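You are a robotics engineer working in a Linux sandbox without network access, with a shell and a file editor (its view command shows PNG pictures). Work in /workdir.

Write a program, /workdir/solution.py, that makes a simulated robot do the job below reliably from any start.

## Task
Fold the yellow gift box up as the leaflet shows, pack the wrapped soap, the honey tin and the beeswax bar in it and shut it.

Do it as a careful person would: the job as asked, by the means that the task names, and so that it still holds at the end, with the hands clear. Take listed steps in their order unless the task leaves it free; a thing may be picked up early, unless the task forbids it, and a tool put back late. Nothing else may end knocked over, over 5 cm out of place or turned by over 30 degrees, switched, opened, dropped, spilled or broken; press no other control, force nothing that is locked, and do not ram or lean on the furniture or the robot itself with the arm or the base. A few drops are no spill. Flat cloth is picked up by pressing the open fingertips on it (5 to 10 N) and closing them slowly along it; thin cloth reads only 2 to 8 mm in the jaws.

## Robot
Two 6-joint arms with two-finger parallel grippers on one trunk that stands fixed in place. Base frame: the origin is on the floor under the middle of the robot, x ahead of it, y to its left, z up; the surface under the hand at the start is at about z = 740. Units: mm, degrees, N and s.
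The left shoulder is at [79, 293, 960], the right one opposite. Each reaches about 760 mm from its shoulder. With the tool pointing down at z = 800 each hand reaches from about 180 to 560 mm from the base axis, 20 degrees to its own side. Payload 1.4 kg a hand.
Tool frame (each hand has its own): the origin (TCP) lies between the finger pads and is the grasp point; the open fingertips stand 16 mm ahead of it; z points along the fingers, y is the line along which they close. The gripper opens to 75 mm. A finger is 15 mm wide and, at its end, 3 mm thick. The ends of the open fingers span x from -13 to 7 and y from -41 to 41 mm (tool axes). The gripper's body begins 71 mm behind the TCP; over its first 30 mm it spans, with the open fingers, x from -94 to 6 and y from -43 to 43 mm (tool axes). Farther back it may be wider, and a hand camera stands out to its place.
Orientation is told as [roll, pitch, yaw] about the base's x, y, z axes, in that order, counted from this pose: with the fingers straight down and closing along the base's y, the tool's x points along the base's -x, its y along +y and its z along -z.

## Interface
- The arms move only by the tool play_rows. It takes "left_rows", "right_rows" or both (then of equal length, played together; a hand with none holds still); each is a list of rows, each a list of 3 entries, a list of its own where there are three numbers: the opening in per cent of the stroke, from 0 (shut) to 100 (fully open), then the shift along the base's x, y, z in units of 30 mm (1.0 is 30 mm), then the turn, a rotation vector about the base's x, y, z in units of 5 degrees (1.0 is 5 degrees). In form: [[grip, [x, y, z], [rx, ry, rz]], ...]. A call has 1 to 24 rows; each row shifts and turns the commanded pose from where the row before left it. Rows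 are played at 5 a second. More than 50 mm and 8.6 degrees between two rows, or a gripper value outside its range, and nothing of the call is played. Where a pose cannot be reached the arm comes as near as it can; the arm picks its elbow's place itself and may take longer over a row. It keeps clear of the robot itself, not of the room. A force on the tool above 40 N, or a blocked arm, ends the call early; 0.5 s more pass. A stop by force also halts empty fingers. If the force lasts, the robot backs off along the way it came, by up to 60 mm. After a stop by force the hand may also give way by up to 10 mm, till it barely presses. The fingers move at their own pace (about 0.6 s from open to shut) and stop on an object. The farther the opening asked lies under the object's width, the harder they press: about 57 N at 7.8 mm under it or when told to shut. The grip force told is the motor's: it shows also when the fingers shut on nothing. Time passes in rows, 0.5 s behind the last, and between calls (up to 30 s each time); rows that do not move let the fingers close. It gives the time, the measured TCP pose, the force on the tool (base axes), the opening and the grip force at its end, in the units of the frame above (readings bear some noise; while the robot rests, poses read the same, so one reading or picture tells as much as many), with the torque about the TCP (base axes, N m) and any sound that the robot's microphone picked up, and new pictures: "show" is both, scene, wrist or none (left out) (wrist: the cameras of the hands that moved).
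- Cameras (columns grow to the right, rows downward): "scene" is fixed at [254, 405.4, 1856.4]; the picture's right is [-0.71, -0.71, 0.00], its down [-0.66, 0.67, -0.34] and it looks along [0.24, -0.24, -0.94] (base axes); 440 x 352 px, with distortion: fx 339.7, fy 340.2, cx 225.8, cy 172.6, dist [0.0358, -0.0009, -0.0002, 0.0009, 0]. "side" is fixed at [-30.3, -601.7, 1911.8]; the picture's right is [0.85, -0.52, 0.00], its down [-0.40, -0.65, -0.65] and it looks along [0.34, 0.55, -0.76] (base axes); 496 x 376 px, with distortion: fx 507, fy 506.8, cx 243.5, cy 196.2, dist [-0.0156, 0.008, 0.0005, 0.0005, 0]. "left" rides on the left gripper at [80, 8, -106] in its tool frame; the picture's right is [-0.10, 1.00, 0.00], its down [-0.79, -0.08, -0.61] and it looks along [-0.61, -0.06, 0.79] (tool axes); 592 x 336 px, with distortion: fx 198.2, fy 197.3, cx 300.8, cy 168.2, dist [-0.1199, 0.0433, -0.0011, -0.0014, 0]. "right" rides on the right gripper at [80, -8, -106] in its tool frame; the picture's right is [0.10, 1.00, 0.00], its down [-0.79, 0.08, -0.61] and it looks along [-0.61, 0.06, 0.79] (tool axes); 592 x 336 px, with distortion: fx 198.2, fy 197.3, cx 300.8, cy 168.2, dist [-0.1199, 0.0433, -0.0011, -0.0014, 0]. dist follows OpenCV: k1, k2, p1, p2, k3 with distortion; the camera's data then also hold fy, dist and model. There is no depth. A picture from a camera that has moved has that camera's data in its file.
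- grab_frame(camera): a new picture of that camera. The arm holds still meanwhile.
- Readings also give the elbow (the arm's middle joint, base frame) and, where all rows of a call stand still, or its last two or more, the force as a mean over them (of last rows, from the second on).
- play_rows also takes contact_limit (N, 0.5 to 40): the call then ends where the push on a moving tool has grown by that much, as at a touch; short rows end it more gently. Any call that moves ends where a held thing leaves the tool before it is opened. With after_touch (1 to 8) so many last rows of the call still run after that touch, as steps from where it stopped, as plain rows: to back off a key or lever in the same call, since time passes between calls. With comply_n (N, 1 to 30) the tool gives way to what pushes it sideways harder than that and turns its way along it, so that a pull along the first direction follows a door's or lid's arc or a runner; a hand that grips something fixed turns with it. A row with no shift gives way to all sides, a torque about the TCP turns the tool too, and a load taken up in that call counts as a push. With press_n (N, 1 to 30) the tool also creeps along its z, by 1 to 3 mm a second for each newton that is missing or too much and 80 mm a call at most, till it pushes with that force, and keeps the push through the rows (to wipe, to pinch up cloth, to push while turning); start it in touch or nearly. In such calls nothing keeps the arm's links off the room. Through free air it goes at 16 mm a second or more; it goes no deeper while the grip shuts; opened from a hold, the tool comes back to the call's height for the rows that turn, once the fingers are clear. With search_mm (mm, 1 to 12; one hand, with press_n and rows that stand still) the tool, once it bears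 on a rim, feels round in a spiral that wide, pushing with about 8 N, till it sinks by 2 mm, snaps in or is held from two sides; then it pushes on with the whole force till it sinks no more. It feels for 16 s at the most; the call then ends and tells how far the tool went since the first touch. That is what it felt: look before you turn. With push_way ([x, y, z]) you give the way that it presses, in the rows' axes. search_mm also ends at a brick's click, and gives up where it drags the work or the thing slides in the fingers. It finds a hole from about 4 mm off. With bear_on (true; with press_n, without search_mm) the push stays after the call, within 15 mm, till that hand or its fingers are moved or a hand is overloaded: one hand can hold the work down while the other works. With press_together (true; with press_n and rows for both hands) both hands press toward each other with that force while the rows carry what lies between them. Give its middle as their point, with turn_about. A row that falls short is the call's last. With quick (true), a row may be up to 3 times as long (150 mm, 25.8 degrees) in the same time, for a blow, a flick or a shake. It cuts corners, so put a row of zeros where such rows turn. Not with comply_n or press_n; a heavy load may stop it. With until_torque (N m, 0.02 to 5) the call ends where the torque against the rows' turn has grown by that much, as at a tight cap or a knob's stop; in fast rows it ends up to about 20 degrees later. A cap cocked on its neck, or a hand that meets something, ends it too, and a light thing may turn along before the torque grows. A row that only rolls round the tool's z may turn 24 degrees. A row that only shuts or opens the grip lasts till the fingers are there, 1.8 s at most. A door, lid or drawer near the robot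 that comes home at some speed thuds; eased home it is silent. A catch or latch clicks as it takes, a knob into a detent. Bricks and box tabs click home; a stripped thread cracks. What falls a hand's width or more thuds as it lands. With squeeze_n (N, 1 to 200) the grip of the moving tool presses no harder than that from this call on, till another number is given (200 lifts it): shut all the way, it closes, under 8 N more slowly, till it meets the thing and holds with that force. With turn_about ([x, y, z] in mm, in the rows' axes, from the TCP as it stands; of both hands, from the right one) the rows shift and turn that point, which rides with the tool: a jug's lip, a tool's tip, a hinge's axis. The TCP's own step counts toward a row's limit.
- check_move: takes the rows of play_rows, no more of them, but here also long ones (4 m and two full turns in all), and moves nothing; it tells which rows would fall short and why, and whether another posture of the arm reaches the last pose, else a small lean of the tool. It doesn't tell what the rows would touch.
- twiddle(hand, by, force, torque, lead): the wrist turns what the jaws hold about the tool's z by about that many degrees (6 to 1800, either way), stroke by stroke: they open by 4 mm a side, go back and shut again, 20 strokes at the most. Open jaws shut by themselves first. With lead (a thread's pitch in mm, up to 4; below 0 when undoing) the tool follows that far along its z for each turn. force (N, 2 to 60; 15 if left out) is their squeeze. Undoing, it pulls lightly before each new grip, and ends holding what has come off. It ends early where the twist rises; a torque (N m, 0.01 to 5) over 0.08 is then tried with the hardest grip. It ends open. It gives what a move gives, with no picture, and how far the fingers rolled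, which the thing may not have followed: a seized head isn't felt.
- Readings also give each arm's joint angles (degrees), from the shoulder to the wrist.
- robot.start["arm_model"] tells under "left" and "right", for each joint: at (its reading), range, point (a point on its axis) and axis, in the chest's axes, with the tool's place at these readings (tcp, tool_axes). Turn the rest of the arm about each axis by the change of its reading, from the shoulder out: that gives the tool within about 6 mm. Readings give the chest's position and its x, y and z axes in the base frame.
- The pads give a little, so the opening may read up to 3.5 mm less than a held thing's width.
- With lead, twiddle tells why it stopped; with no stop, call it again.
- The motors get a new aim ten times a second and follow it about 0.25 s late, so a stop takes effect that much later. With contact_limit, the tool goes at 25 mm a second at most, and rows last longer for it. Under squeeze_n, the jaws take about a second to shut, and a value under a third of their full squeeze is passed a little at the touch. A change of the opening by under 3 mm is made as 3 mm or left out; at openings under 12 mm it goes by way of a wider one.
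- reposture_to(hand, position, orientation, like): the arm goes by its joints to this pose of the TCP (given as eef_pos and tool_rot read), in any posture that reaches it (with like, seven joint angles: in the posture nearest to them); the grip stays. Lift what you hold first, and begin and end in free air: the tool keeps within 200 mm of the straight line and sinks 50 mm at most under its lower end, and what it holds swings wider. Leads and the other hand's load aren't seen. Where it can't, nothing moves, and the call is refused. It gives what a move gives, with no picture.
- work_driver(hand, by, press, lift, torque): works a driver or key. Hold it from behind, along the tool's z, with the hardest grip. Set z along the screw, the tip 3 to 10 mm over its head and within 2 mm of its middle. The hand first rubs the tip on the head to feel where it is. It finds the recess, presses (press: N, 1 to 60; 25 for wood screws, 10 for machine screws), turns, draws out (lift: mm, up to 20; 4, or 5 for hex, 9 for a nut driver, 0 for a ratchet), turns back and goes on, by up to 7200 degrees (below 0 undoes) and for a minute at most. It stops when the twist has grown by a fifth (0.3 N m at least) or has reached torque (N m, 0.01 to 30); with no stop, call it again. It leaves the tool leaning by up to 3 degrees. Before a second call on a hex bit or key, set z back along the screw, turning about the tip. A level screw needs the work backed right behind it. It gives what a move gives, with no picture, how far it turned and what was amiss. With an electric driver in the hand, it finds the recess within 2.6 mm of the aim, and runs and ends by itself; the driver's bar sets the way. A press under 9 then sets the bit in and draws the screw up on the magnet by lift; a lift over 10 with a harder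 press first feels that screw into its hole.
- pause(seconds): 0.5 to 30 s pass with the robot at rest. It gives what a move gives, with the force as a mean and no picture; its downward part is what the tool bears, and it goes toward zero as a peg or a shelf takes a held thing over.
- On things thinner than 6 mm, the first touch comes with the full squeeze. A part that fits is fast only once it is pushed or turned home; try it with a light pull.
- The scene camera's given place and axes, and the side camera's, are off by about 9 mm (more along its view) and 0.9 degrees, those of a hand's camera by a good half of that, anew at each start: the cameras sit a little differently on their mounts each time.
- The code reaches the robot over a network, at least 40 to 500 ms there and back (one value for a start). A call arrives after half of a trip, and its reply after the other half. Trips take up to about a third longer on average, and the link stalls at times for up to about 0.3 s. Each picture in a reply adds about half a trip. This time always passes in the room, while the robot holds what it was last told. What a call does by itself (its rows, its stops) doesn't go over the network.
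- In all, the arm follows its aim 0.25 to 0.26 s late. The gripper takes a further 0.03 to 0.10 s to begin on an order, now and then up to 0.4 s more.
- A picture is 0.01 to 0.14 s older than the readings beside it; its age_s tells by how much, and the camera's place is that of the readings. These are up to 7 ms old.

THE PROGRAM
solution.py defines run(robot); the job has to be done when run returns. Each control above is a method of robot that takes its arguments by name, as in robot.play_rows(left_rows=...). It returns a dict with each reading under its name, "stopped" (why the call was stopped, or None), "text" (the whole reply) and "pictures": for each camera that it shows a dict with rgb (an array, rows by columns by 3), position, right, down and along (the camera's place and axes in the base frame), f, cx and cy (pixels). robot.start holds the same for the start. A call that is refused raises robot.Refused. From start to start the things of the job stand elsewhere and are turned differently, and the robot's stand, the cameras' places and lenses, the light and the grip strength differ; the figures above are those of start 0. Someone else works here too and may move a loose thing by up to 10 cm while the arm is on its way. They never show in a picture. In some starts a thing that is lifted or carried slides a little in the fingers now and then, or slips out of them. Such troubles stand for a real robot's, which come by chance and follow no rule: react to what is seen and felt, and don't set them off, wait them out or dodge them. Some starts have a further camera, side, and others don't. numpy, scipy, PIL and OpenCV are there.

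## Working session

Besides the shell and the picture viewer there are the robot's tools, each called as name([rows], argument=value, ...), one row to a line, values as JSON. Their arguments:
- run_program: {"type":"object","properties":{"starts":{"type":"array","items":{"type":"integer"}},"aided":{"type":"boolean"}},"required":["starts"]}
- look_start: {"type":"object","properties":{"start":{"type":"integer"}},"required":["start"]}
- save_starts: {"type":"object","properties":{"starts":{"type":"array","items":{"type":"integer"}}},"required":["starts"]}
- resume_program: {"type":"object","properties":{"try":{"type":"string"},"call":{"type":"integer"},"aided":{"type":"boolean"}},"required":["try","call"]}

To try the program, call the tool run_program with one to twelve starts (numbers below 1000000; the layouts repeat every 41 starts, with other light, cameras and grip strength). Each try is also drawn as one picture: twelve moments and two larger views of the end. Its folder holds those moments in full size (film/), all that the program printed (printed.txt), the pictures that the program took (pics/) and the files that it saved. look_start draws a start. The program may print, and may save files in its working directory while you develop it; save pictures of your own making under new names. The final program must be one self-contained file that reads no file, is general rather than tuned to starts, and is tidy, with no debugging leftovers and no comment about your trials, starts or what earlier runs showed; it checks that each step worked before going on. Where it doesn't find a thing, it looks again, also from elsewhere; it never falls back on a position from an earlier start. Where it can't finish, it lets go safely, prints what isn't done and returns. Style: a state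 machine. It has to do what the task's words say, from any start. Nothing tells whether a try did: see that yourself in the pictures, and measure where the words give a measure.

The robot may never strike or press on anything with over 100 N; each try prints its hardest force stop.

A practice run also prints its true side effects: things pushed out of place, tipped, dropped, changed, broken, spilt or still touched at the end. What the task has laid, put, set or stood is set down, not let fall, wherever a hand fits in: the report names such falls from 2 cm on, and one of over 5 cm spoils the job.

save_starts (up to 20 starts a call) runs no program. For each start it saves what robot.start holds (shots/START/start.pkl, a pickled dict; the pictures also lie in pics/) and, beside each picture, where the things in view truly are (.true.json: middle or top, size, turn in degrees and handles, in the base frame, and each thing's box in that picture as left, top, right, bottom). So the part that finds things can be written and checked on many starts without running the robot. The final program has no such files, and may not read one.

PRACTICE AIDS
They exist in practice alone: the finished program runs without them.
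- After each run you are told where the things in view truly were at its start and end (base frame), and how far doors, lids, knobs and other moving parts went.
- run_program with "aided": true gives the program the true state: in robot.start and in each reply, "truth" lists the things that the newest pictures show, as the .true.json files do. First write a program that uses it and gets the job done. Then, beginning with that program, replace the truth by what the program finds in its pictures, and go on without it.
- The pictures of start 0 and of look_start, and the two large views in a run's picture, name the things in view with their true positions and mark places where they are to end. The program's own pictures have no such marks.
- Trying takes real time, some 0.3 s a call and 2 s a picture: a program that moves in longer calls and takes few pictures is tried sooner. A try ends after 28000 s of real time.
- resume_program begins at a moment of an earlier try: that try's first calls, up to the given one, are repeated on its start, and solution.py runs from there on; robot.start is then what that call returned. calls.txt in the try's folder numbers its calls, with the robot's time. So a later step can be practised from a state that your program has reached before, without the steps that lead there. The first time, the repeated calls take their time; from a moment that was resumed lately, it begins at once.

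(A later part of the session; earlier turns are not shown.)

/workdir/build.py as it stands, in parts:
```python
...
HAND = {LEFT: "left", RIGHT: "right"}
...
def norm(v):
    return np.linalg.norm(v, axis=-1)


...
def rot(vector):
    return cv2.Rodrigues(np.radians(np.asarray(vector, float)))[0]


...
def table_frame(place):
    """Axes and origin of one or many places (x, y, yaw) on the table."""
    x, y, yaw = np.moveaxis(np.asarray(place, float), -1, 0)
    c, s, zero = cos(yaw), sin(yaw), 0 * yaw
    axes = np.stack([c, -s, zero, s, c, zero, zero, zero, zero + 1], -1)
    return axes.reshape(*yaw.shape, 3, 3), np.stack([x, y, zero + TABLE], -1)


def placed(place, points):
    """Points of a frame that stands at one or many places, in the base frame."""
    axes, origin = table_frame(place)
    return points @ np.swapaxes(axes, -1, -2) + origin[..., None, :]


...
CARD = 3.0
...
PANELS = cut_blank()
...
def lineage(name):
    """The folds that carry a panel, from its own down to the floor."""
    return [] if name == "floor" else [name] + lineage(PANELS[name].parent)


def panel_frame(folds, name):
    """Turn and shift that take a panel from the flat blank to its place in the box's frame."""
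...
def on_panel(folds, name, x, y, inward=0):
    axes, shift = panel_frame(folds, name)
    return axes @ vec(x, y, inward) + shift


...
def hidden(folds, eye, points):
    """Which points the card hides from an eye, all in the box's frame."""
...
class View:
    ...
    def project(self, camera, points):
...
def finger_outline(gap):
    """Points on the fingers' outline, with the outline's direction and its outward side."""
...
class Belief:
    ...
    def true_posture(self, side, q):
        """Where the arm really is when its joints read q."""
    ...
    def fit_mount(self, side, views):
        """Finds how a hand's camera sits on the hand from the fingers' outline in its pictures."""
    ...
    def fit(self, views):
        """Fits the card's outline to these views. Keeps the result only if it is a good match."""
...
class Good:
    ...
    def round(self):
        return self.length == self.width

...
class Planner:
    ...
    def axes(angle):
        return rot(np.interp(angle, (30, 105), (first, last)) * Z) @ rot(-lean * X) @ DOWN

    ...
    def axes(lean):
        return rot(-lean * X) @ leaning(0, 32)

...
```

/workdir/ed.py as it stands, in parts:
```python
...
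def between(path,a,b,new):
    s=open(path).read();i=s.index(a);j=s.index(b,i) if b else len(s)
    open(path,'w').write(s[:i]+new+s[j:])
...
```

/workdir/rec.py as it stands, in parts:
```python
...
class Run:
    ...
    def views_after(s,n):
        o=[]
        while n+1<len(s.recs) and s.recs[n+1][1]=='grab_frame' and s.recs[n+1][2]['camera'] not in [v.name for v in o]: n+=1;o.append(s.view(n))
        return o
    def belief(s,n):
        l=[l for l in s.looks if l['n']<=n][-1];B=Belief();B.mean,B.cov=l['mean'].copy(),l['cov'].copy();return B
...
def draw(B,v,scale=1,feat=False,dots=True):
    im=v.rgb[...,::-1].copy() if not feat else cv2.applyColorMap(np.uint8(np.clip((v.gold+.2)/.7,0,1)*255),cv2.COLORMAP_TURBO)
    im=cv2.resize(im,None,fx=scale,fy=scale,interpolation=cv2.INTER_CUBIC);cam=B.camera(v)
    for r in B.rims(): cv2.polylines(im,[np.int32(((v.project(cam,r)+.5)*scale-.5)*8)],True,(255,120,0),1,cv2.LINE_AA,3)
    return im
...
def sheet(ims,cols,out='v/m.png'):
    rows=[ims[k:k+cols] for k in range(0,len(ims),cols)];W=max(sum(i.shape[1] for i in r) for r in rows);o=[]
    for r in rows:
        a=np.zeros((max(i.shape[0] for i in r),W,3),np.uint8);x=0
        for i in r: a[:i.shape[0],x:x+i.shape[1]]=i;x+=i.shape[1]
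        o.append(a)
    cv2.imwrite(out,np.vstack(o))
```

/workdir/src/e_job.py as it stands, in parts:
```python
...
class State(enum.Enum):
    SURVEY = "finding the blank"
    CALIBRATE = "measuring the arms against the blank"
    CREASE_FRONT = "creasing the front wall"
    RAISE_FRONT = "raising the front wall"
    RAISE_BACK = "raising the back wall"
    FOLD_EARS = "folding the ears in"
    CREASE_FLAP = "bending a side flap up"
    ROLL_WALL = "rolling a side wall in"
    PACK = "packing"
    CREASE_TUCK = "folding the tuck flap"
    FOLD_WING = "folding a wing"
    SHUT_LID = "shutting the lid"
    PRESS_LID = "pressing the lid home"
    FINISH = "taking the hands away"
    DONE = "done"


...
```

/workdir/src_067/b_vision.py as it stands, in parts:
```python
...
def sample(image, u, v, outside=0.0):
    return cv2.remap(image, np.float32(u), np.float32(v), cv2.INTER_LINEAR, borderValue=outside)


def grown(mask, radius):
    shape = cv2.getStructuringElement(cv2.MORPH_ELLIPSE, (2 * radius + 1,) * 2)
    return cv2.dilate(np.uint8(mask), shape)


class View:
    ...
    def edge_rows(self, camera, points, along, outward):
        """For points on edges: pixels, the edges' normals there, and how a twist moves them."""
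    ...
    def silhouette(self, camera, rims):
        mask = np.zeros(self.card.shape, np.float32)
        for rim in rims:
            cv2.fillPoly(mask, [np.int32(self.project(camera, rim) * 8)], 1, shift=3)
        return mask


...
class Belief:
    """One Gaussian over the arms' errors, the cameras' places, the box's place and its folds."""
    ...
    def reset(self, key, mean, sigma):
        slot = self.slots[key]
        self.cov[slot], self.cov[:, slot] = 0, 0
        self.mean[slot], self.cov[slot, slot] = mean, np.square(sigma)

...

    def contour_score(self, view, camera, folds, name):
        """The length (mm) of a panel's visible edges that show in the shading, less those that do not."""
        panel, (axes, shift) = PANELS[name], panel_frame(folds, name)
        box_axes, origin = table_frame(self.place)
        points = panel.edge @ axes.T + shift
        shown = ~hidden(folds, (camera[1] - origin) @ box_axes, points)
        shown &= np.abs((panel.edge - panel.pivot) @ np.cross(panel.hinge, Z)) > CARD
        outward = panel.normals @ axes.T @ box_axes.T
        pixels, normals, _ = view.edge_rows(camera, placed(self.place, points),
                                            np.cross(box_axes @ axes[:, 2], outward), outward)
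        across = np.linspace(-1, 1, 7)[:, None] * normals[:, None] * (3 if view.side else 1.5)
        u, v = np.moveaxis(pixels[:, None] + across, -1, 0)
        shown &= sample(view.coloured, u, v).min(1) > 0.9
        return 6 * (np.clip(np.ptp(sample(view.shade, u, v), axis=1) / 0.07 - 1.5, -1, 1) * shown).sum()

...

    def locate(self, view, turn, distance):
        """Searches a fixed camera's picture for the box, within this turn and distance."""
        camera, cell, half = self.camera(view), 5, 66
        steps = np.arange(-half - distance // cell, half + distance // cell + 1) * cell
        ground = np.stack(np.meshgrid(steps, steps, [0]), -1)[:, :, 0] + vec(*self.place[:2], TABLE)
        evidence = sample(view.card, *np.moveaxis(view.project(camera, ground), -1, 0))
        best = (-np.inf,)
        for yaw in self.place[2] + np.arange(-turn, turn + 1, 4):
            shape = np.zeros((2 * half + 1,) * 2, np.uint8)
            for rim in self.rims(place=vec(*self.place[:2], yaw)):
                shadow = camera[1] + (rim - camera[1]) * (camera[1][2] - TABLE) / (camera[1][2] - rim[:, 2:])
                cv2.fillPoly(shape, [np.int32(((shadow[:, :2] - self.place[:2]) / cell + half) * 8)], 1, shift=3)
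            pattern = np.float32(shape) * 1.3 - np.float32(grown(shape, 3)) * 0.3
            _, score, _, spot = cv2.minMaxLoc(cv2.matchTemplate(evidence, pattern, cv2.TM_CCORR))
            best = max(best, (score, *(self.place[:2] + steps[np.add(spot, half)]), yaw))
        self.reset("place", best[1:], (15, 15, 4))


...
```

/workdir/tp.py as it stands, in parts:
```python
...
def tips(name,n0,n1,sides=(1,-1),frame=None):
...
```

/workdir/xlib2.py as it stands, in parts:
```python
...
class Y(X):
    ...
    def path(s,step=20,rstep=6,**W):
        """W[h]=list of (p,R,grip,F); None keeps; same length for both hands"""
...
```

View /workdir/v/m.png

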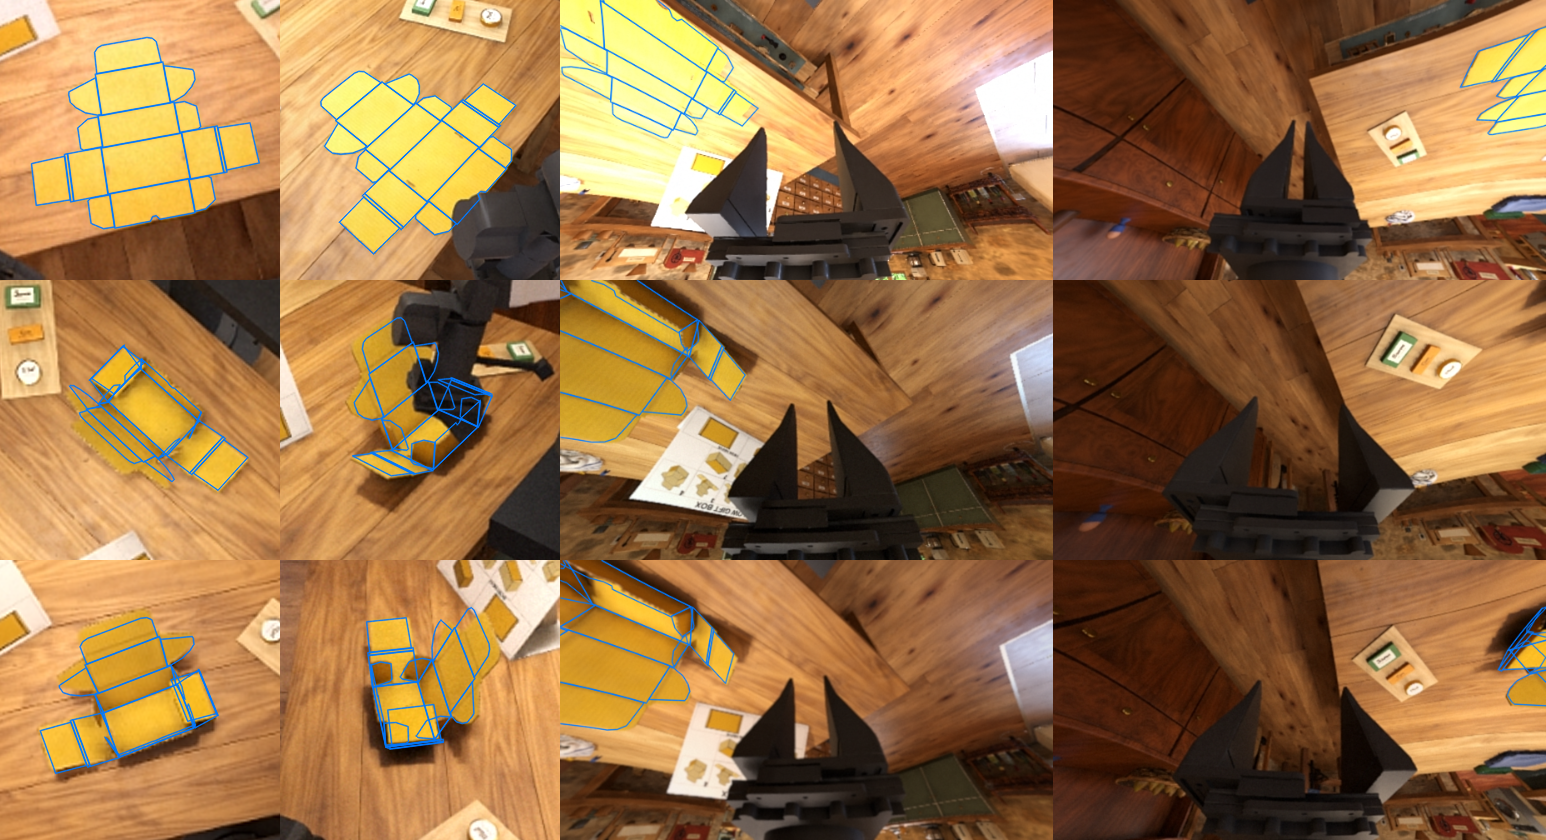

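```bash
cd /workdir; python3 - <<'EOF'
from ed import *
between(B,"    def contour_score(","    def locate(",'''    def contour_score(self, view, camera, folds, name, others):
        """The length (mm) of a panel's visible edges that show in the shading, less those that do not."""
        panel, (axes, shift) = PANELS[name], panel_frame(folds, name)
        box_axes, origin = table_frame(self.place)
        points = panel.edge @ axes.T + shift
        shown = ~hidden(folds, (camera[1] - origin) @ box_axes, points)
        shown &= np.abs((panel.edge - panel.pivot) @ np.cross(panel.hinge, Z)) > CARD
        outward = panel.normals @ axes.T @ box_axes.T
        pixels, normals, _ = view.edge_rows(camera, placed(self.place, points),
                                            np.cross(box_axes @ axes[:, 2], outward), outward)
        across = np.linspace(-1, 1, 7)[:, None] * normals[:, None] * (3 if view.side else 1.5)
        u, v = np.moveaxis(pixels[:, None] + across, -1, 0)
        shown &= sample(view.coloured, u, v).min(1) > 0.9
        # An edge that the other panels' silhouette already explains tells nothing of this one.
        most = np.ptp(sample(others, u, v), axis=1) <= 0.2
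        return 6 * (np.clip(np.ptp(sample(view.shade, u, v), axis=1) / 0.07 - 1.5, -1, most) * shown).sum()

    def telling(self, view):
        """Whether the table round the box looks unlike card in this view, as it may not in glare."""
        mask = view.silhouette(self.camera(view), self.rims())
        ring = (grown(mask, 16) > grown(mask, 6)) & (view.usable > 0)
        return ring.any() and view.card[ring].mean() < TELL

    def sweep(self, views, name, angles, doubt):
        """Sets a fold to the angle that fits the views best; a change has to outweigh the doubt (mm2)."""
        folds, moving = self.folds, [name in lineage(panel) for panel in PANELS]
        fixed = [rim for rim, moves in zip(self.rims(), moving) if not moves]
        pivot = placed(self.place, on_panel(folds, name, *PANELS[name].pivot[:2])[None])[0]
        angles = np.r_[folds[name], angles]
        shapes = [{**folds, name: angle} for angle in angles]
        rims = [list(itertools.compress(self.rims(shape), moving)) for shape in shapes]
        scores = -doubt * np.minimum(np.abs(angles - folds[name]) / 20, 1)
        for view in filter(self.telling, views):
            camera = self.camera(view)
            others = view.silhouette(camera, fixed)
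            evidence = view.card * (1 - others) * (max(norm(camera[1] - pivot), 150) / view.focal[0]) ** 2
            others, weight = cv2.blur(others, (3, 3)), 5 if view.side else 2.5
            scores += [float(np.vdot(evidence, view.silhouette(camera, outline)))
                       + weight * self.contour_score(view, camera, shape, name, others)
                       for shape, outline in zip(shapes, rims)]
        self.reset(name, angles[scores.argmax()], 4)

''')
EOF
grep -n "def between" -A8 ed.py | head -20; sed -n '/def sweep/,/def locate/p' src/b_vision.py | tail -5
cat > d33.py <<'EOF'
from rec import *
import multiprocessing as mp
TELL=2
def one(d):
    o=[]
    try: R=Run(d[5:])
    except Exception as e: return o
    for l in R.looks:
        if not l.get('check'): continue
        try: vs=R.views_after(l['n'])
        except Exception: continue
        B=Belief();B.mean=l['mean'].copy()
        for v in vs:
            mask=v.silhouette(B.camera(v),B.rims());ring=(grown(mask,16)>grown(mask,6))&(v.usable>0)
            o.append((v.card[ring].mean() if ring.any() else 9,d[5:],l['n'],v.name,len(l['check']),int(ring.sum())))
    return o
if __name__=='__main__':
    ds=[d for d in sorted(glob.glob('runs/06[1257]_start*')) if os.path.exists(d+'/record.pkl') and glob.glob(d+'/pics/*.png')]
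    with mp.Pool(2) as p: o=sum(p.map(one,ds,1),[])
    o.sort(reverse=True);x=np.array([e[0] for e in o]);print(len(o),np.histogram(x,[-1,-.9,-.8,-.7,-.6,-.5,-.4,-.3,-.2,-.1,0,.2,.5,1,10])[0])
    for e in [e for e in o if e[0]<2][:45]: print('%.2f'%e[0],*e[1:])
EOF
time python3 d33.py
```

```text
7:def between(path,a,b,new):
8-    s=open(path).read();i=s.index(a);j=s.index(b,i) if b else len(s)
9-    open(path,'w').write(s[:i]+new+s[j:])
10-A,B,C,D,E=['src/%s.py'%n for n in('a_geom','b_vision','c_motion','d_ops','e_job')]
                       + weight * self.contour_score(view, camera, shape, name, others)
                       for shape, outline in zip(shapes, rims)]
        self.reset(name, angles[scores.argmax()], 4)

    def locate(self, view, turn, distance):
2034 [1382  365  187   36   25    8    7    6    1    1    4    3    3    6]
0.62 067_start226 99 left 10 4700
0.61 067_start226 79 left 10 4705
0.58 067_start226 119 left 10 4833
0.49 067_start226 59 left 10 4982
0.48 067_start226 139 left 10 4140
0.46 067_start226 147 left 10 4130
0.17 062_start63 72 left 1 6158
0.09 061_start37 80 left 1 5694
0.03 062_start64 258 left 11 4568
0.00 062_start61 74 left 1 5474
-0.07 062_start63 93 left 1 4790
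-0.12 062_start61 461 left 1 2941
-0.20 061_start16 80 left 1 6138
-0.21 061_start28 102 left 1 5871
-0.23 062_start64 56 side 10 4457
-0.24 061_start30 280 left 4 2773
-0.25 065_start68 223 right 1 3607
-0.29 067_start89 104 right 10 462
-0.31 062_start61 261 left 5 4205
-0.31 061_start37 80 side 1 3321
-0.34 062_start64 56 left 10 4150
-0.38 062_start63 72 side 1 4203
-0.39 065_start68 70 right 10 3749
-0.39 061_start13 500 left 1 2893
-0.40 062_start59 73 left 1 5627
-0.42 067_start84 134 left 1 4807
-0.46 062_start63 72 scene 1 3800
-0.46 067_start84 333 left 14 6020
-0.46 061_start37 80 scene 1 3997
-0.47 062_start51 82 left 1 4800
-0.48 062_start63 93 side 1 4476
-0.49 065_start68 194 right 1 7625
-0.49 061_start30 72 left 1 5745
-0.50 065_start77 431 side 1 2285
-0.50 062_start55 133 right 2 8872
-0.50 062_start55 74 left 1 6115
-0.52 067_start93 255 side 1 2579
-0.52 065_start77 231 side 1 3114
-0.55 062_start60 70 left 1 5830
-0.55 061_start16 174 side 1 2520
-0.55 062_start47 72 left 1 5392
-0.55 061_start16 368 side 2 2002
-0.55 067_start84 110 left 1 4916
-0.56 062_start64 258 side 11 3153
-0.56 065_start50 333 left 4 2924
real	0m27.858s
user	0m51.390s
sys	0m1.704s
```

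```bash
cd /workdir; sed -i 's/< TELL$/< 0.3/' src/b_vision.py; python3 - <<'EOF'
from rec import *
R=Run('067_start226');ims=[]
ns=[n for n,c,a,r in R.recs if c=='grab_frame' and a['camera']=='left']
print(ns)
for n in (ns[0],ns[3],47,63):
    v=R.view(n);B=R.belief(max(n,44));ims+=[draw(B,v),draw(B,v,feat=True)]
    mask=v.silhouette(B.camera(v),B.rims());ring=(grown(mask,16)>grown(mask,6))&(v.usable>0);ins=(grown(1-mask,4)==0)&(v.usable>0)
    print(n,'card',np.percentile(v.rgb[ins],(10,50,90),axis=0).tolist(),'ring',np.percentile(v.rgb[ring],(10,50,90),axis=0).tolist(),v.card[ring].mean())
sheet(ims,2)
EOF
```

```text
[7, 10, 13, 16, 19, 22, 47, 62, 66, 82, 86, 102, 106, 122, 126, 142, 150]
7 card [[254.0, 253.0, 103.0], [255.0, 255.0, 136.0], [255.0, 255.0, 172.0]] ring [[126.0, 71.0, 36.0], [254.0, 212.0, 120.0], [255.0, 254.0, 173.0]] 0.092556745
16 card [[246.0, 174.0, 47.0], [255.0, 254.0, 119.0], [255.0, 255.0, 163.0]] ring [[253.0, 196.0, 108.0], [255.0, 252.0, 152.0], [255.0, 255.0, 185.0]] 0.43677747
47 card [[254.0, 253.0, 112.0], [255.0, 255.0, 156.0], [255.0, 255.0, 191.0]] ring [[150.0, 89.0, 47.0], [254.0, 234.0, 133.0], [255.0, 255.0, 169.0]] 0.20308982
63 card [[254.0, 221.0, 85.0], [255.0, 240.0, 109.0], [255.0, 254.0, 140.0]] ring [[225.0, 165.0, 109.0], [244.0, 182.0, 120.0], [255.0, 216.0, 141.0]] -0.6795793
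```

View /workdir/v/m.png

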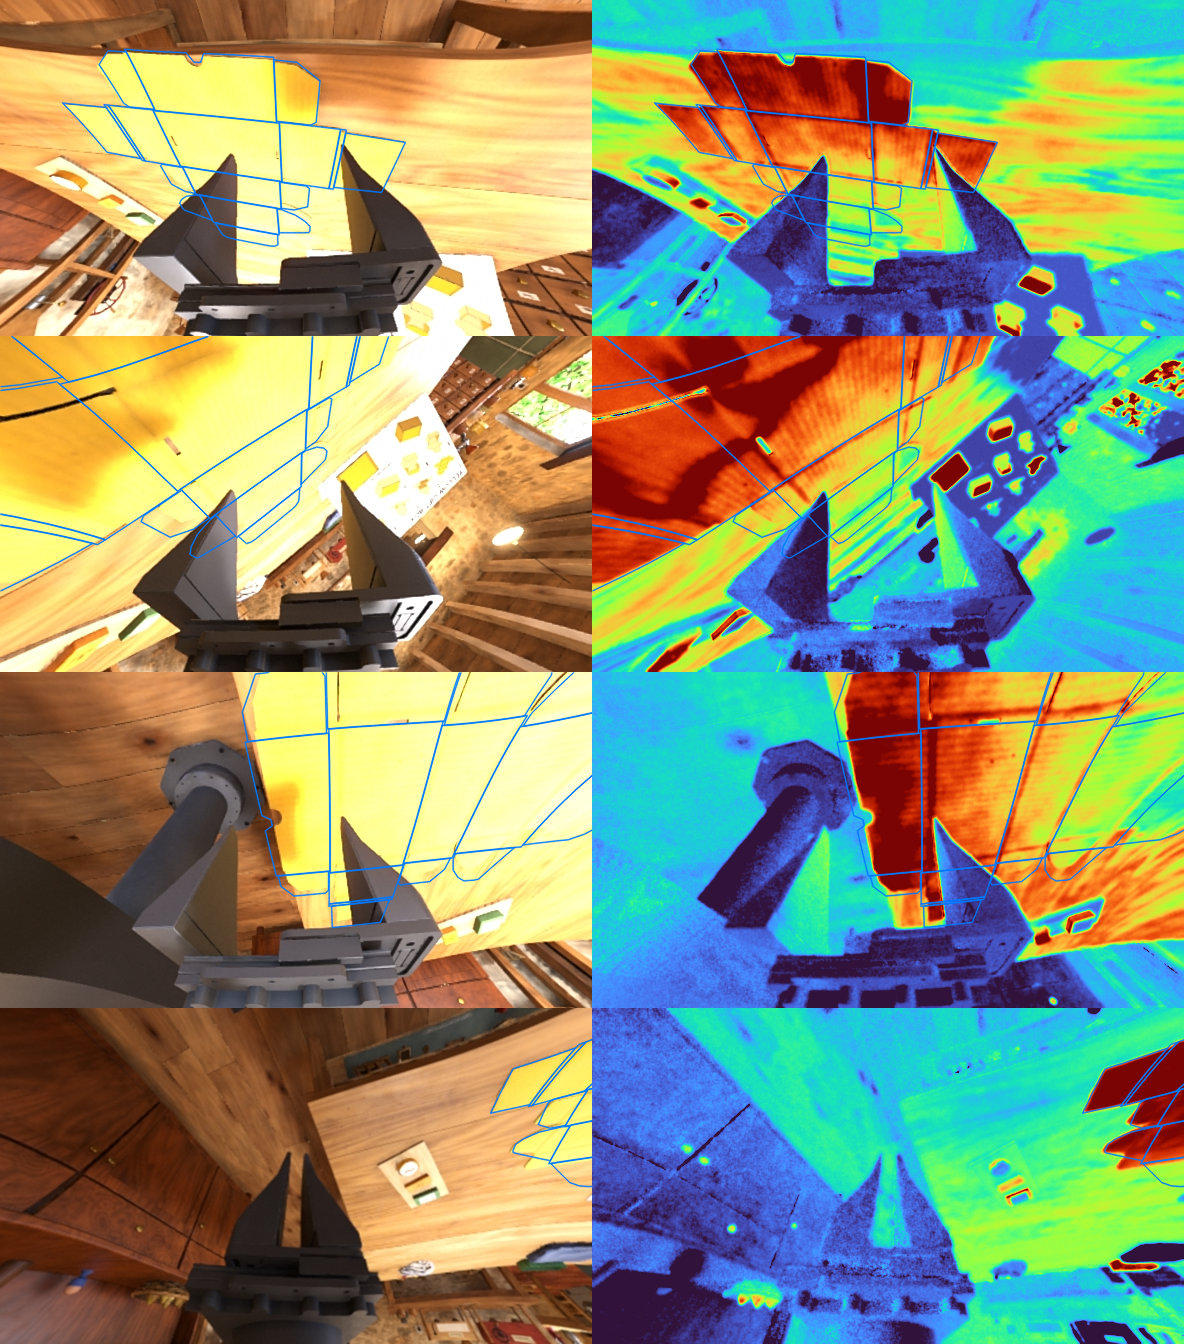

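```bash
cd /workdir; cat > d34.py <<'EOF'
from rec import *
import copy
R=Run('067_start226');ims=[]
for n in (45,64):
  l=[l for l in R.looks if l['n']==n][0]
  for variant in (0,1):
    B=Belief();B.mean,B.cov=l['mean'].copy(),l['cov'].copy();vs=R.views_after(n);v=vs[-1]
    if variant:
        red,green,blue=cv2.split(cv2.GaussianBlur(np.float32(v.rgb),(0,0),.6))
        v.usable=v.usable*(1-grown((green>240)&(blue>125),2))
    A=B.true_posture(1,v.q);ax,o=table_frame(B.place);t0=(A.tcp-o)@ax
    ok=B.fit(vs);A=B.true_posture(1,v.q);ax,o=table_frame(B.place);print(n,variant,ok,t0,(A.tcp-o)@ax,B[1,'mount'])
    ims.append(draw(B,v,2)[:560,300:1000])
sheet(ims,2)
for d in sorted(glob.glob('runs/06[57]_start*')):
    r=Run(d[5:]);print(d[5:],r.belief(46)[1,'mount'],r.belief(46)[-1,'mount'])
EOF
python3 d34.py
```

```text
45 0 True [-95.   35.3  86.7] [-98.1  36.3  86.9] [-0.5  0.5 -0.1 -3.6  9.5  4.5]
45 1 True [-95.   35.3  86.7] [-97.1  36.1  86.8] [-0.5  0.5 -0.1 -3.4  9.6  4.5]
64 0 True [-95.6  35.7  88. ] [-97.9  35.   88.5] [-0.6  0.2 -0.  -3.6  9.4  4.9]
64 1 True [-95.6  35.7  88. ] [-97.8  35.4  88.3] [-0.6  0.2 -0.  -3.6  9.4  4.9]
065_start45 [ 0.1  0.1  0.3 -6.   0.2  8.9] [-0.4 -0.3 -0.5 -4.4  2.1  5.6]
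065_start47 [-0.   0.6 -0.3 -6.4  1.3 -1.3] [-0.7  0.2 -0.6 -1.4 -2.   4.1]
065_start50 [-0.4  0.1  0.2  4.2  0.3 -0.4] [ 0.2  0.1  0.3 -7.6  5.  -1.8]
065_start62 [-1.3 -0.  -0.  -6.8  0.6  7.7] [ 0.   0.1  0.7 -2.  -4.8  7.4]
065_start65 [-0.4 -0.2 -0.1 -1.7  5.   0.9] [-0.5 -0.1 -0.5 -3.4 -0.7  0.8]
065_start68 [-0.2 -0.2 -0.7 -5.9 -1.9  2.8] [0.3 0.  0.2 1.1 4.4 1. ]
065_start72 [ 0.1  0.1  0.7 -9.1 -2.7  3.2] [ 0.3 -0.1 -0.5 -2.3 -3.3  0.4]
065_start73 [ 0.2 -0.4 -0.7  2.9  0.7 -1.1] [-0.3 -0.6  0.3  1.6 -3.8 -0.9]
065_start74 [-0.4  0.5  0.2 -5.9  2.1  7.3] [-0.   0.  -0.8  4.  -5.8 -1.6]
065_start75 [ 0.1  0.1  0.1 -2.7  0.9  8.2] [ 0.  -0.2  0.5 -6.   1.6  5.1]
065_start76 [ 0.3 -0.5 -0.5  0.6  1.7 -2.5] [-0.4 -0.  -0.8 -4.7  5.2  4.3]
065_start77 [ 0.5 -0.1 -1.1  4.1  2.2 -0.3] [ 0.1  0.4  0.2  7.8 -0.3  3.5]
067_start104 [-0.4  0.1  0.5  6.8  3.2 -2.8] [-0.1  0.  -0.1  2.6 -1.5  3.1]
067_start105 [ 0.1  0.1  0.6  0.1 -6.5  2. ] [ -0.5   0.2   0.    2.2   2.  -10.4]
067_start107 [-0.4 -0.1 -0.5 -2.9 -3.9  1.2] [ 0.  -0.3 -0.2  1.5 -1.3 -3.7]
067_start162 [ 0.3 -0.2 -0.2 -7.1  2.7  6.9] [ 0.1 -0.2  0.1  5.8 -2.3  1.9]
067_start226 [-0.5  0.6 -0.2 -3.1  9.9  4.4] [-0.2  0.2  0.7  0.5  4.2 -3.9]
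067_start78 [ 0.6  0.2 -0.2  1.6  4.1  2.2] [-0.1 -0.5  0.2  1.4 -2.3 -5.2]
067_start84 [ 0.1  0.1 -0.1 -0.3  4.6  2.6] [-0.4  0.3  0.1  0.7 -3.9 -2.9]
067_start85 [-0.2  0.  -0.1 -2.7 -2.5  3.9] [-0.4  0.2  0.7  2.2  1.5 -2.8]
067_start89 [ 0.2  0.9 -0.6  0.3  1.9 -5. ] [-0.2  0.7 -1.  -1.8  0.3 -0.1]
067_start93 [-0.5  0.3  0.3 -0.   2.4  2.9] [-0.4 -0.2  0.7 -2.   1.5  5.6]
067_start94 [ 0.1  0.3 -0.3  3.  -0.  -2.2] [-0.3 -0.1 -0.3 -1.2 -1.5 -5.5]
067_start95 [ 0.4  0.1 -0.  -3.9  1.5  0.3] [-0.1 -0.1 -0.6  0.6  0.4  1.2]
```

View /workdir/v/m.png

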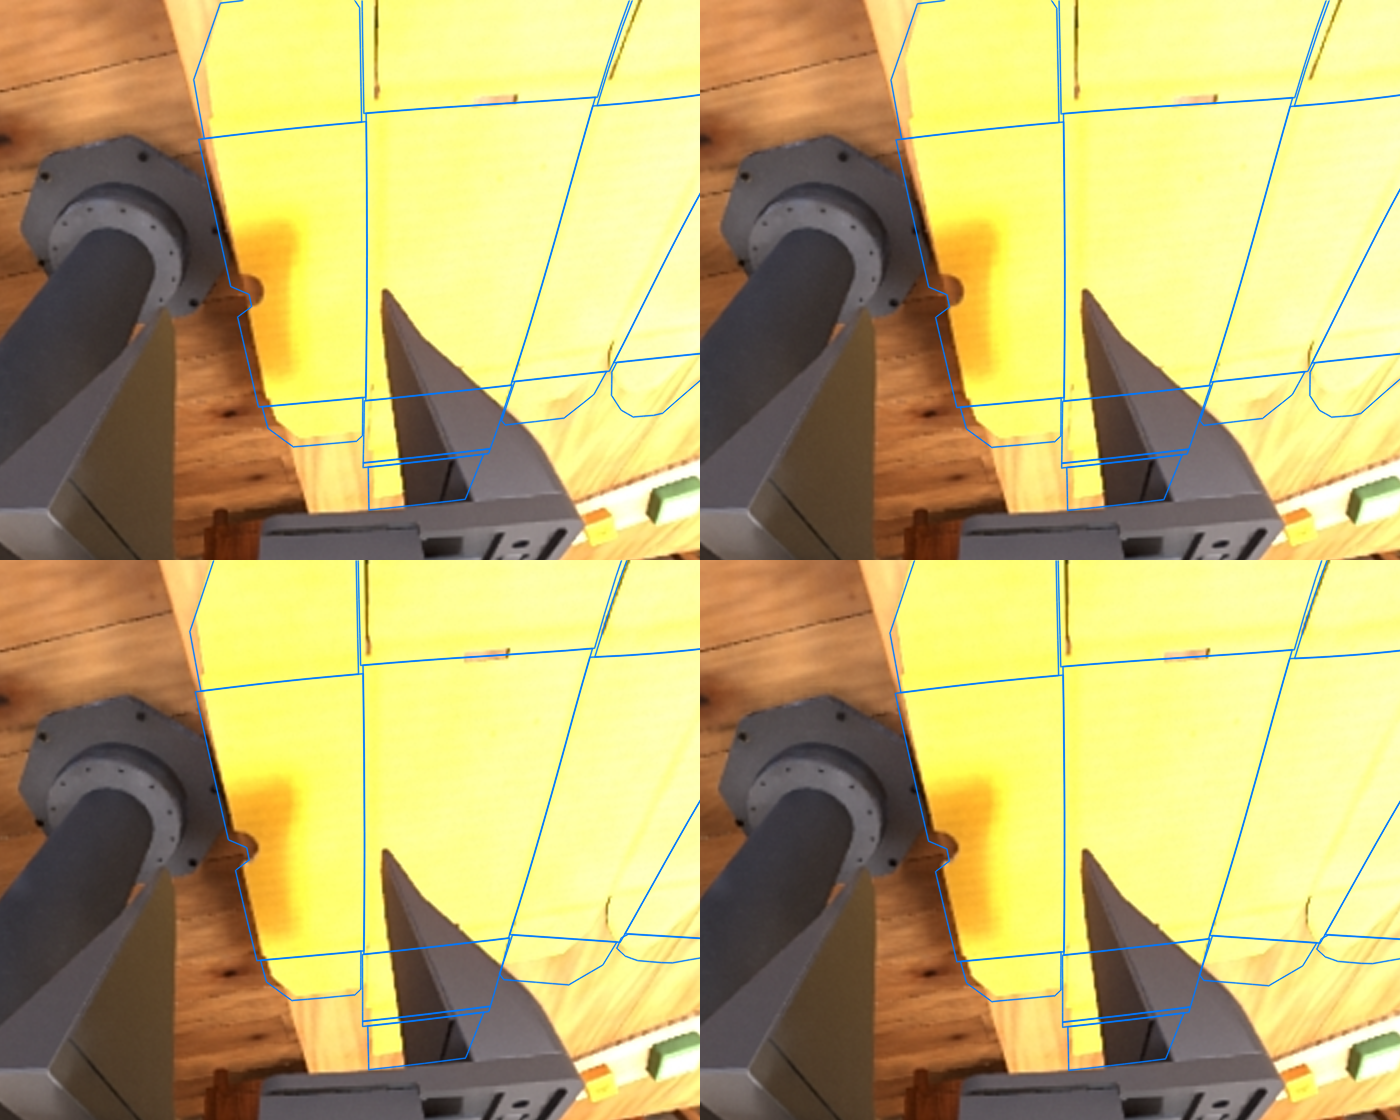

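```bash
cd /workdir; cat > d34.py <<'EOF'
from rec import *
import copy
_c=convincing
def convincing(*a):
    global LAST;LAST=a;return _c(*a)
def glare(v,variant):
    red,green,blue=cv2.split(cv2.GaussianBlur(np.float32(v.rgb),(0,0),.6))
    if variant==1: v.usable=v.usable*(1-grown((green>240)&(blue>125),2))
    if variant==2: v.usable=v.usable*(1-grown((red>248)&(blue>125),2))
    if variant==3: v.usable=v.usable*(1-grown((red>248)&(blue>0.5*green),1))
    return v
def replay(name,variant):
    R=Run(name);l=[l for l in R.looks if l.get('state','').startswith('CALIBRATE')][0]
    B=Belief();B.mean,B.cov=l['mean'].copy(),l['cov'].copy()
    n=l['n'];out=[]
    for side in (1,-1):
        shots=[]
        while len(shots)<6:
            n+=1
            if R.recs[n][1]=='grab_frame' and R.recs[n][2]['camera']==HAND[side]: shots.append([R.view(n-1),glare(R.view(n),variant)])
        B.fit_mount(side,[s[1] for s in shots])
        for s in shots:
            B.fit(s[:1]);ok=B.fit(s);out.append('%d/%d:%.0f'%LAST)
    print(variant,' '.join(out),B[1,'mount'])
    l=[l for l in R.looks if l.get('sides')==[1]][0];vs=R.views_after(l['n']);v=glare(vs[-1],variant)
    A=B.true_posture(1,v.q);ax,o=table_frame(B.place);t0=(A.tcp-o)@ax
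    ok=B.fit(vs);A=B.true_posture(1,v.q);ax,o=table_frame(B.place);print('   ',ok,'%d/%d:%.0f'%LAST,t0,(A.tcp-o)@ax,B[1,'mount'])
    return draw(B,v,2)[:560,300:1000]
sheet([replay('067_start226',k) for k in range(4)],2)
R=Run('067_start226');B=R.belief(45);ims=[]
for n in (7,10,13,16,19,22):
    v=R.view(n);m=B[1,'mount'];cam=rot(m[:3])@v.axes,v.position+m[3:];im=cv2.resize(v.rgb[...,::-1],None,fx=2,fy=2,interpolation=cv2.INTER_CUBIC)
    for p in v.project(cam,finger_outline(v.gap)[0]): cv2.circle(im,np.int32(p*2+1),2,(0,0,255),-1)
    ims.append(im[260:640,300:900])
sheet(ims,3,'v/m2.png')
EOF
python3 d34.py
```

```text
Traceback (most recent call last):
  File "/workdir/d34.py", line 29, in <module>
    sheet([replay('067_start226',k) for k in range(4)],2)
           ~~~~~~^^^^^^^^^^^^^^^^^^
  File "/workdir/d34.py", line 23, in replay
    B.fit(s[:1]);ok=B.fit(s);out.append('%d/%d:%.0f'%LAST)
                                                     ^^^^
NameError: name 'LAST' is not defined
```

View /workdir/v/m2.png

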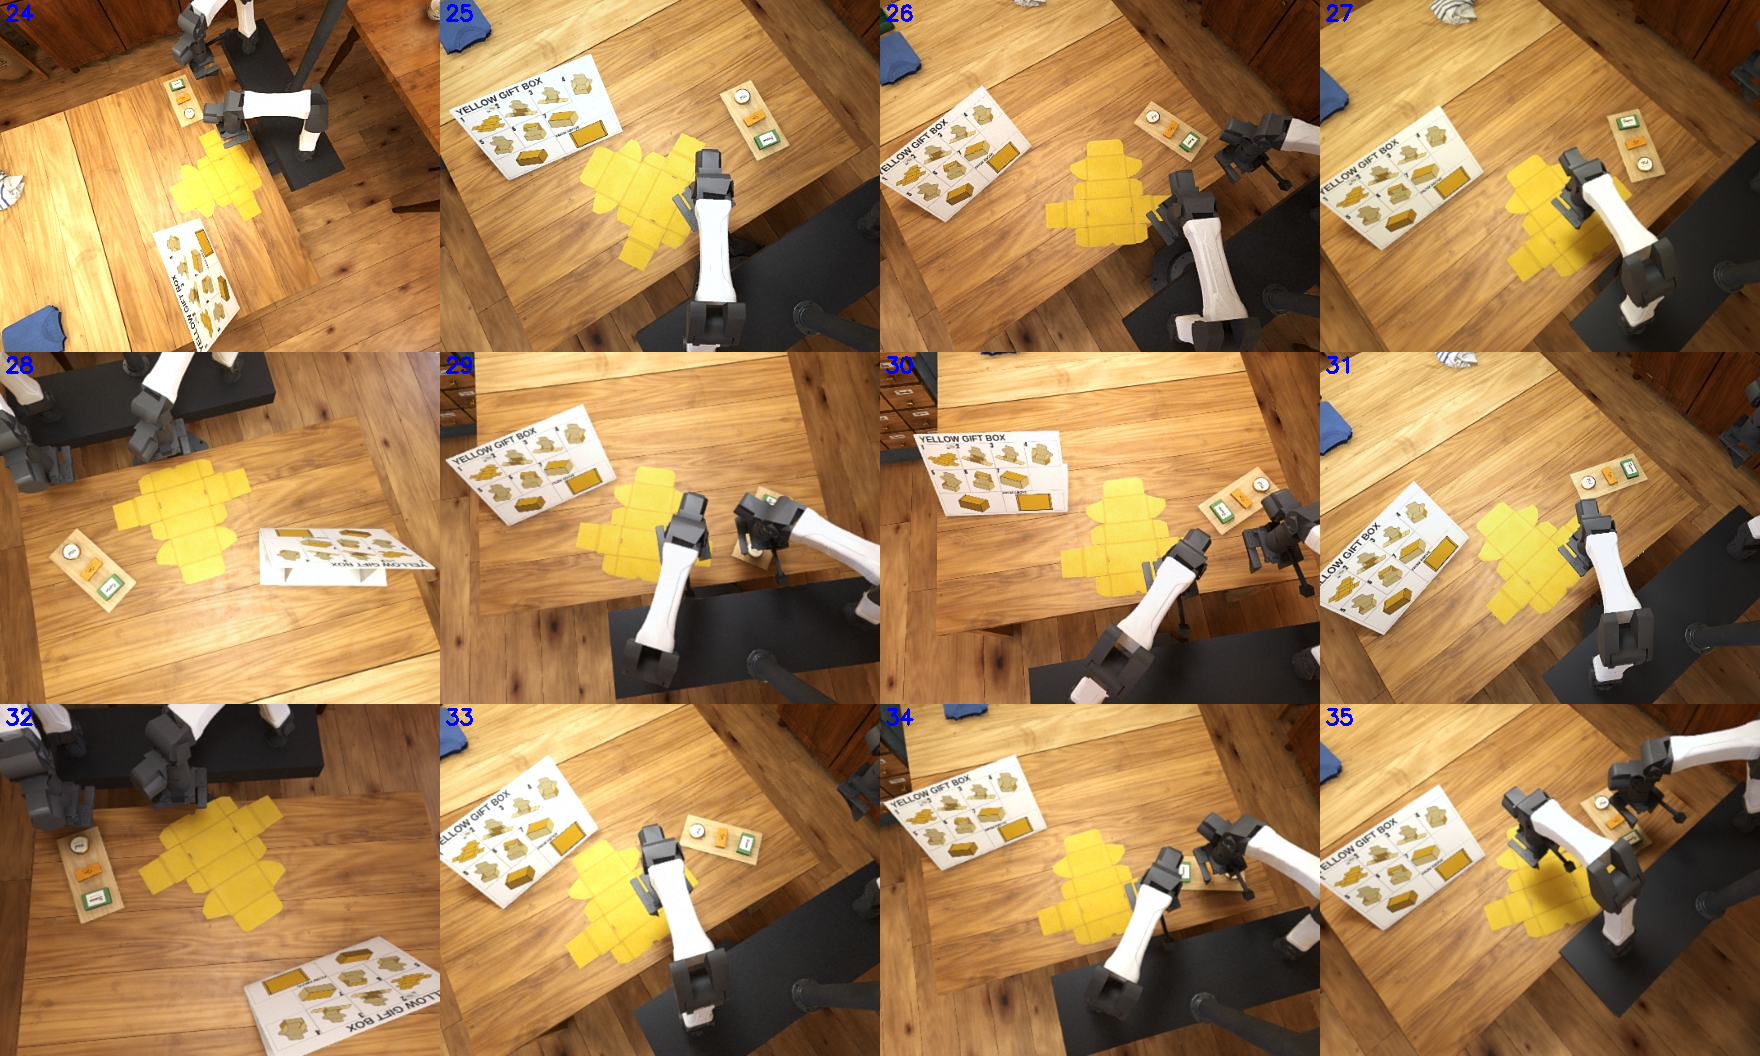

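```bash
cd /workdir; sed -i 's/^import copy$/import rec/; s/^def convincing(\*a):/def conv(*a):/; s/^def glare/rec.convincing=conv\ndef glare/' d34.py; python3 d34.py
```

```text
0 333/416:5 275/395:8 309/396:5 223/335:3 231/372:0 274/380:8 384/418:1 325/326:2 389/397:4 400/400:5 375/392:1 392/393:1 [-0.4  0.5 -0.1 -2.2 10.4  3.3]
    True 255/339:13 [-94.5  35.1  85.9] [-97.8  36.1  86. ] [-0.4  0.4 -0.  -2.8  9.9  3.5]
1 247/251:1 236/236:0 250/254:1 203/203:0 254/254:5 276/284:1 315/319:1 324/325:1 376/383:5 398/399:3 374/393:1 363/365:0 [-0.1  0.  -0.1 -1.9 10.2  3.3]
    True 258/260:0 [-108.3   30.9   84. ] [-108.3   30.8   84.3] [-0.1  0.  -0.1 -2.  10.2  3.3]
2 240/246:1 235/236:0 249/252:0 204/204:0 250/251:3 271/277:1 306/313:1 324/325:1 366/374:5 399/399:3 374/394:1 336/338:0 [-0.1  0.  -0.1 -1.9 10.2  3.3]
    True 252/254:0 [-108.    31.9   83.9] [-108.1   31.4   84.4] [-0.1  0.  -0.1 -1.9 10.2  3.3]
3 239/241:1 236/236:0 233/236:0 205/205:0 242/254:3 251/256:1 277/282:1 323/324:1 333/341:2 397/398:4 358/382:1 310/312:0 [-0.2  0.  -0.1 -1.9 10.3  3.2]
    True 250/251:0 [-108.1   33.1   84. ] [-108.2   32.8   84.4] [-0.2  0.  -0.1 -1.9 10.3  3.3]
```

```bash
cd /workdir; cat > d35.py <<'EOF'
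from rec import *
import rec, multiprocessing as mp
_c=convincing
def conv(*a):
    global LAST;LAST=a;return _c(*a)
rec.convincing=conv
def mask(v):
    red,green,blue=cv2.split(cv2.GaussianBlur(np.float32(v.rgb),(0,0),.6))
    return grown((red>248)&(blue>125),2)
def glare(v,variant):
    if variant and v.side: v.usable=v.usable*(1-mask(v))
    return v
def replay(R,variant):
    l=[l for l in R.looks if l.get('state','').startswith('CALIBRATE')][0]
    B=Belief();B.mean,B.cov=l['mean'].copy(),l['cov'].copy()
    n=l['n'];out=[];tips=[]
    for side in (1,-1):
        shots=[];o=[]
        while len(shots)<6:
            n+=1
            if R.recs[n][1]=='grab_frame' and R.recs[n][2]['camera']==HAND[side]: shots.append([R.view(n-1),glare(R.view(n),variant)])
        B.fit_mount(side,[s[1] for s in shots])
        for s in shots:
            B.fit(s[:1]);ok=B.fit(s);o.append(LAST)
        out.append('%d/%d:%.0f'%tuple(np.sum(o,0)))
    ax,o=table_frame(B.place)
    for side in (1,-1):
        l=[l for l in R.looks if l.get('sides')==[side]]
        tips.append((B.true_posture(side,R.views_after(l[0]['n'])[-1].q).tcp-o)@ax if l else 0*Z)
    return out,np.array(tips)
def one(d):
    try:
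        R=Run(d[5:]);(a,ta),(b,tb)=replay(R,0),replay(R,1);B=R.belief(46);fr=[]
        for n in (R.recs[k][0] for k in range(40,48) if R.recs[k][1]=='grab_frame'):
            v=R.view(n)
            if not v.side: m=v.silhouette(B.camera(v),B.rims())>0;fr.append('%s %.2f'%(v.name,mask(v)[m].mean()))
        return ' '.join(map(str,(d[5:].ljust(13),*a,'->',*b,'shift',norm(ta-tb).round(1),*fr[:2])))
    except Exception as e: return d+' '+repr(e)
if __name__=='__main__':
    ds=[d for d in sorted(glob.glob('runs/06[1257]_start*')) if os.path.exists(d+'/record.pkl') and glob.glob(d+'/pics/*.png')]
    with mp.Pool(2) as p: print('\n'.join(p.map(one,ds,1)))
EOF
time python3 d35.py
```

```text
061_start1    2384/2411:24 2600/2628:6 -> 2384/2411:24 2600/2628:6 shift [0. 0.] scene 0.00 scene 0.00
061_start12   2299/2351:13 2227/2281:10 -> 2299/2351:13 2227/2280:10 shift [0. 0.] scene 0.00 scene 0.00
061_start13   2275/2279:13 2437/2445:14 -> 1862/1867:10 2420/2428:14 shift [0.4 0.3] scene 0.00 scene 0.00
061_start16   2342/2366:10 2373/2380:8 -> 2342/2366:10 2373/2380:8 shift [0. 0.] scene 0.00 scene 0.00
061_start26   2212/2239:16 2410/2448:15 -> 2212/2239:16 2335/2373:15 shift [0.  0.1] scene 0.00 scene 0.00
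061_start28   2372/2393:16 2459/2555:13 -> 1993/2005:15 2174/2194:12 shift [0.4 0.3] scene 0.13 scene 0.14
061_start29   2328/2352:16 2385/2403:14 -> 2142/2167:14 2381/2400:14 shift [0.2 0.1] scene 0.03 scene 0.03
061_start30   2283/2334:11 2355/2418:8 -> 2046/2066:9 1987/2006:6 shift [0.3 0.6] scene 0.09 scene 0.07
061_start37   2205/2222:14 2174/2189:11 -> 2205/2222:14 2160/2175:10 shift [0. 0.] scene 0.00 scene 0.00
061_start38   2424/2494:11 2482/2497:19 -> 2424/2494:11 2482/2497:19 shift [0. 0.] scene 0.00 scene 0.00
061_start5    2201/2216:19 2039/2046:8 -> 2195/2210:19 2043/2049:7 shift [0.  0.1] scene 0.00 scene 0.00
061_start7    2238/2277:8 2634/2715:9 -> 2238/2277:8 2634/2715:9 shift [0. 0.] scene 0.00 scene 0.00
062_start45   2374/2390:12 2294/2308:13 -> 2374/2390:12 2281/2296:13 shift [0.  0.1] scene 0.00 scene 0.00
062_start47   2339/2359:8 2392/2403:14 -> 2339/2359:8 2387/2397:14 shift [0.  0.1] scene 0.00 scene 0.00
062_start50   2177/2206:15 2229/2304:30 -> 1948/1974:12 1916/1949:25 shift [0.2 0.6] scene 0.09 scene 0.09
062_start51   2328/2349:13 2437/2447:8 -> 2328/2349:13 2378/2390:7 shift [0.  0.1] scene 0.00 scene 0.00
062_start55   2104/2140:10 2449/2485:6 -> 2104/2140:10 2449/2485:6 shift [0. 0.] scene 0.00 scene 0.00
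062_start56   2336/2353:11 2427/2438:10 -> 2336/2353:11 2427/2438:10 shift [0. 0.] scene 0.00 scene 0.00
062_start58   2331/2342:10 2117/2130:12 -> 2331/2342:10 2117/2130:12 shift [0. 0.] scene 0.01 scene 0.00
062_start59   2462/2471:9 2531/2537:7 -> 2462/2471:9 2531/2537:7 shift [0. 0.] scene 0.00 scene 0.00
062_start60   2358/2366:17 2490/2500:14 -> 2357/2363:17 2401/2411:14 shift [0.  0.1] scene 0.00 scene 0.00
062_start61   2360/2423:9 2283/2291:8 -> 1851/1858:6 2274/2282:8 shift [0.4 0.2] scene 0.04 scene 0.04
062_start63   2524/2535:16 2481/2492:15 -> 2481/2492:16 2414/2424:15 shift [0.1 0.1] scene 0.01 scene 0.01
062_start64   2178/2194:14 2363/2374:14 -> 2178/2194:14 2363/2374:14 shift [0. 0.] scene 0.00 scene 0.00
065_start45   2371/2386:11 2300/2318:13 -> 2371/2386:11 2291/2308:13 shift [0.  0.1] scene 0.00 scene 0.00
065_start47   2335/2355:8 2399/2408:12 -> 2335/2355:8 2387/2397:12 shift [0. 0.] scene 0.00 scene 0.00
065_start50   2179/2206:14 2229/2296:33 -> 1947/1973:12 1919/1958:28 shift [0.2 0.5] scene 0.09 scene 0.09
065_start62   2216/2232:12 2413/2442:19 -> 2218/2234:12 2410/2439:19 shift [0. 0.] scene 0.01 scene 0.01
065_start65   2329/2339:14 2390/2405:34 -> 2329/2339:14 2390/2405:34 shift [0. 0.] scene 0.00 scene 0.00
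065_start68   2286/2295:6 2254/2442:7 -> 2250/2261:6 1849/1870:7 shift [0.1 0.4] scene 0.02 scene 0.09
065_start72   2310/2319:10 2398/2410:8 -> 2310/2319:10 2398/2409:8 shift [0. 0.] scene 0.00 scene 0.00
065_start73   2210/2237:12 2115/2129:9 -> 2210/2237:12 2115/2129:9 shift [0. 0.] scene 0.00 scene 0.00
065_start74   2338/2343:11 2410/2418:11 -> 2319/2325:11 2412/2420:11 shift [0.1 0.1] scene 0.00 scene 0.00
065_start75   2322/2347:11 2480/2501:28 -> 2322/2347:11 2480/2501:28 shift [0. 0.] scene 0.00 scene 0.00
065_start76   2137/2150:12 1867/1883:13 -> 2137/2150:12 1837/1853:13 shift [0. 0.] scene 0.03 scene 0.03
065_start77   2243/2266:6 2028/2048:36 -> 2115/2136:5 1864/1884:33 shift [0.3 0.2] scene 0.21 scene 0.21
067_start104  2377/2400:12 2576/2596:11 -> 2290/2315:12 2528/2545:11 shift [0.  0.1] scene 0.00 scene 0.00
067_start105  2266/2273:15 2255/2266:13 -> 2255/2262:15 2221/2232:13 shift [0. 0.] scene 0.02 scene 0.02
067_start107  2401/2416:7 2463/2471:9 -> 2401/2416:7 2463/2471:9 shift [0. 0.] scene 0.00 scene 0.00
067_start162  2308/2360:12 2369/2441:14 -> 2308/2360:12 2275/2329:14 shift [0.  0.4] scene 0.05 scene 0.05
067_start226  1645/2294:30 2265/2326:13 -> 1449/1466:6 2105/2143:11 shift [14.  0.] scene 0.05 scene 0.06
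067_start78   2249/2330:13 2195/2241:12 -> 2243/2324:13 2199/2242:12 shift [0.1 0. ] scene 0.00 scene 0.00
067_start84   2270/2455:11 2395/2539:10 -> 1758/1784:6 1719/1722:3 shift [0.5 1.8] scene 0.29 scene 0.31
067_start85   2329/2350:13 2446/2470:9 -> 2329/2350:13 2446/2470:9 shift [0. 0.] scene 0.00 scene 0.00
067_start89   2256/2392:8 2556/2692:14 -> 1884/1954:7 2363/2486:13 shift [0.4 0.2] scene 0.00 scene 0.00
067_start93   2024/2047:13 2288/2326:10 -> 2016/2039:13 2235/2272:9 shift [0.1 0.1] scene 0.16 scene 0.17
067_start94   2279/2308:13 2291/2355:19 -> 2279/2308:13 2291/2355:19 shift [0. 0.] scene 0.00 scene 0.00
067_start95   2250/2266:12 2504/2514:15 -> 2246/2262:12 2506/2514:15 shift [0.1 0. ] scene 0.00 scene 0.00
real	1m56.122s
user	3m42.739s
sys	0m2.223s
```

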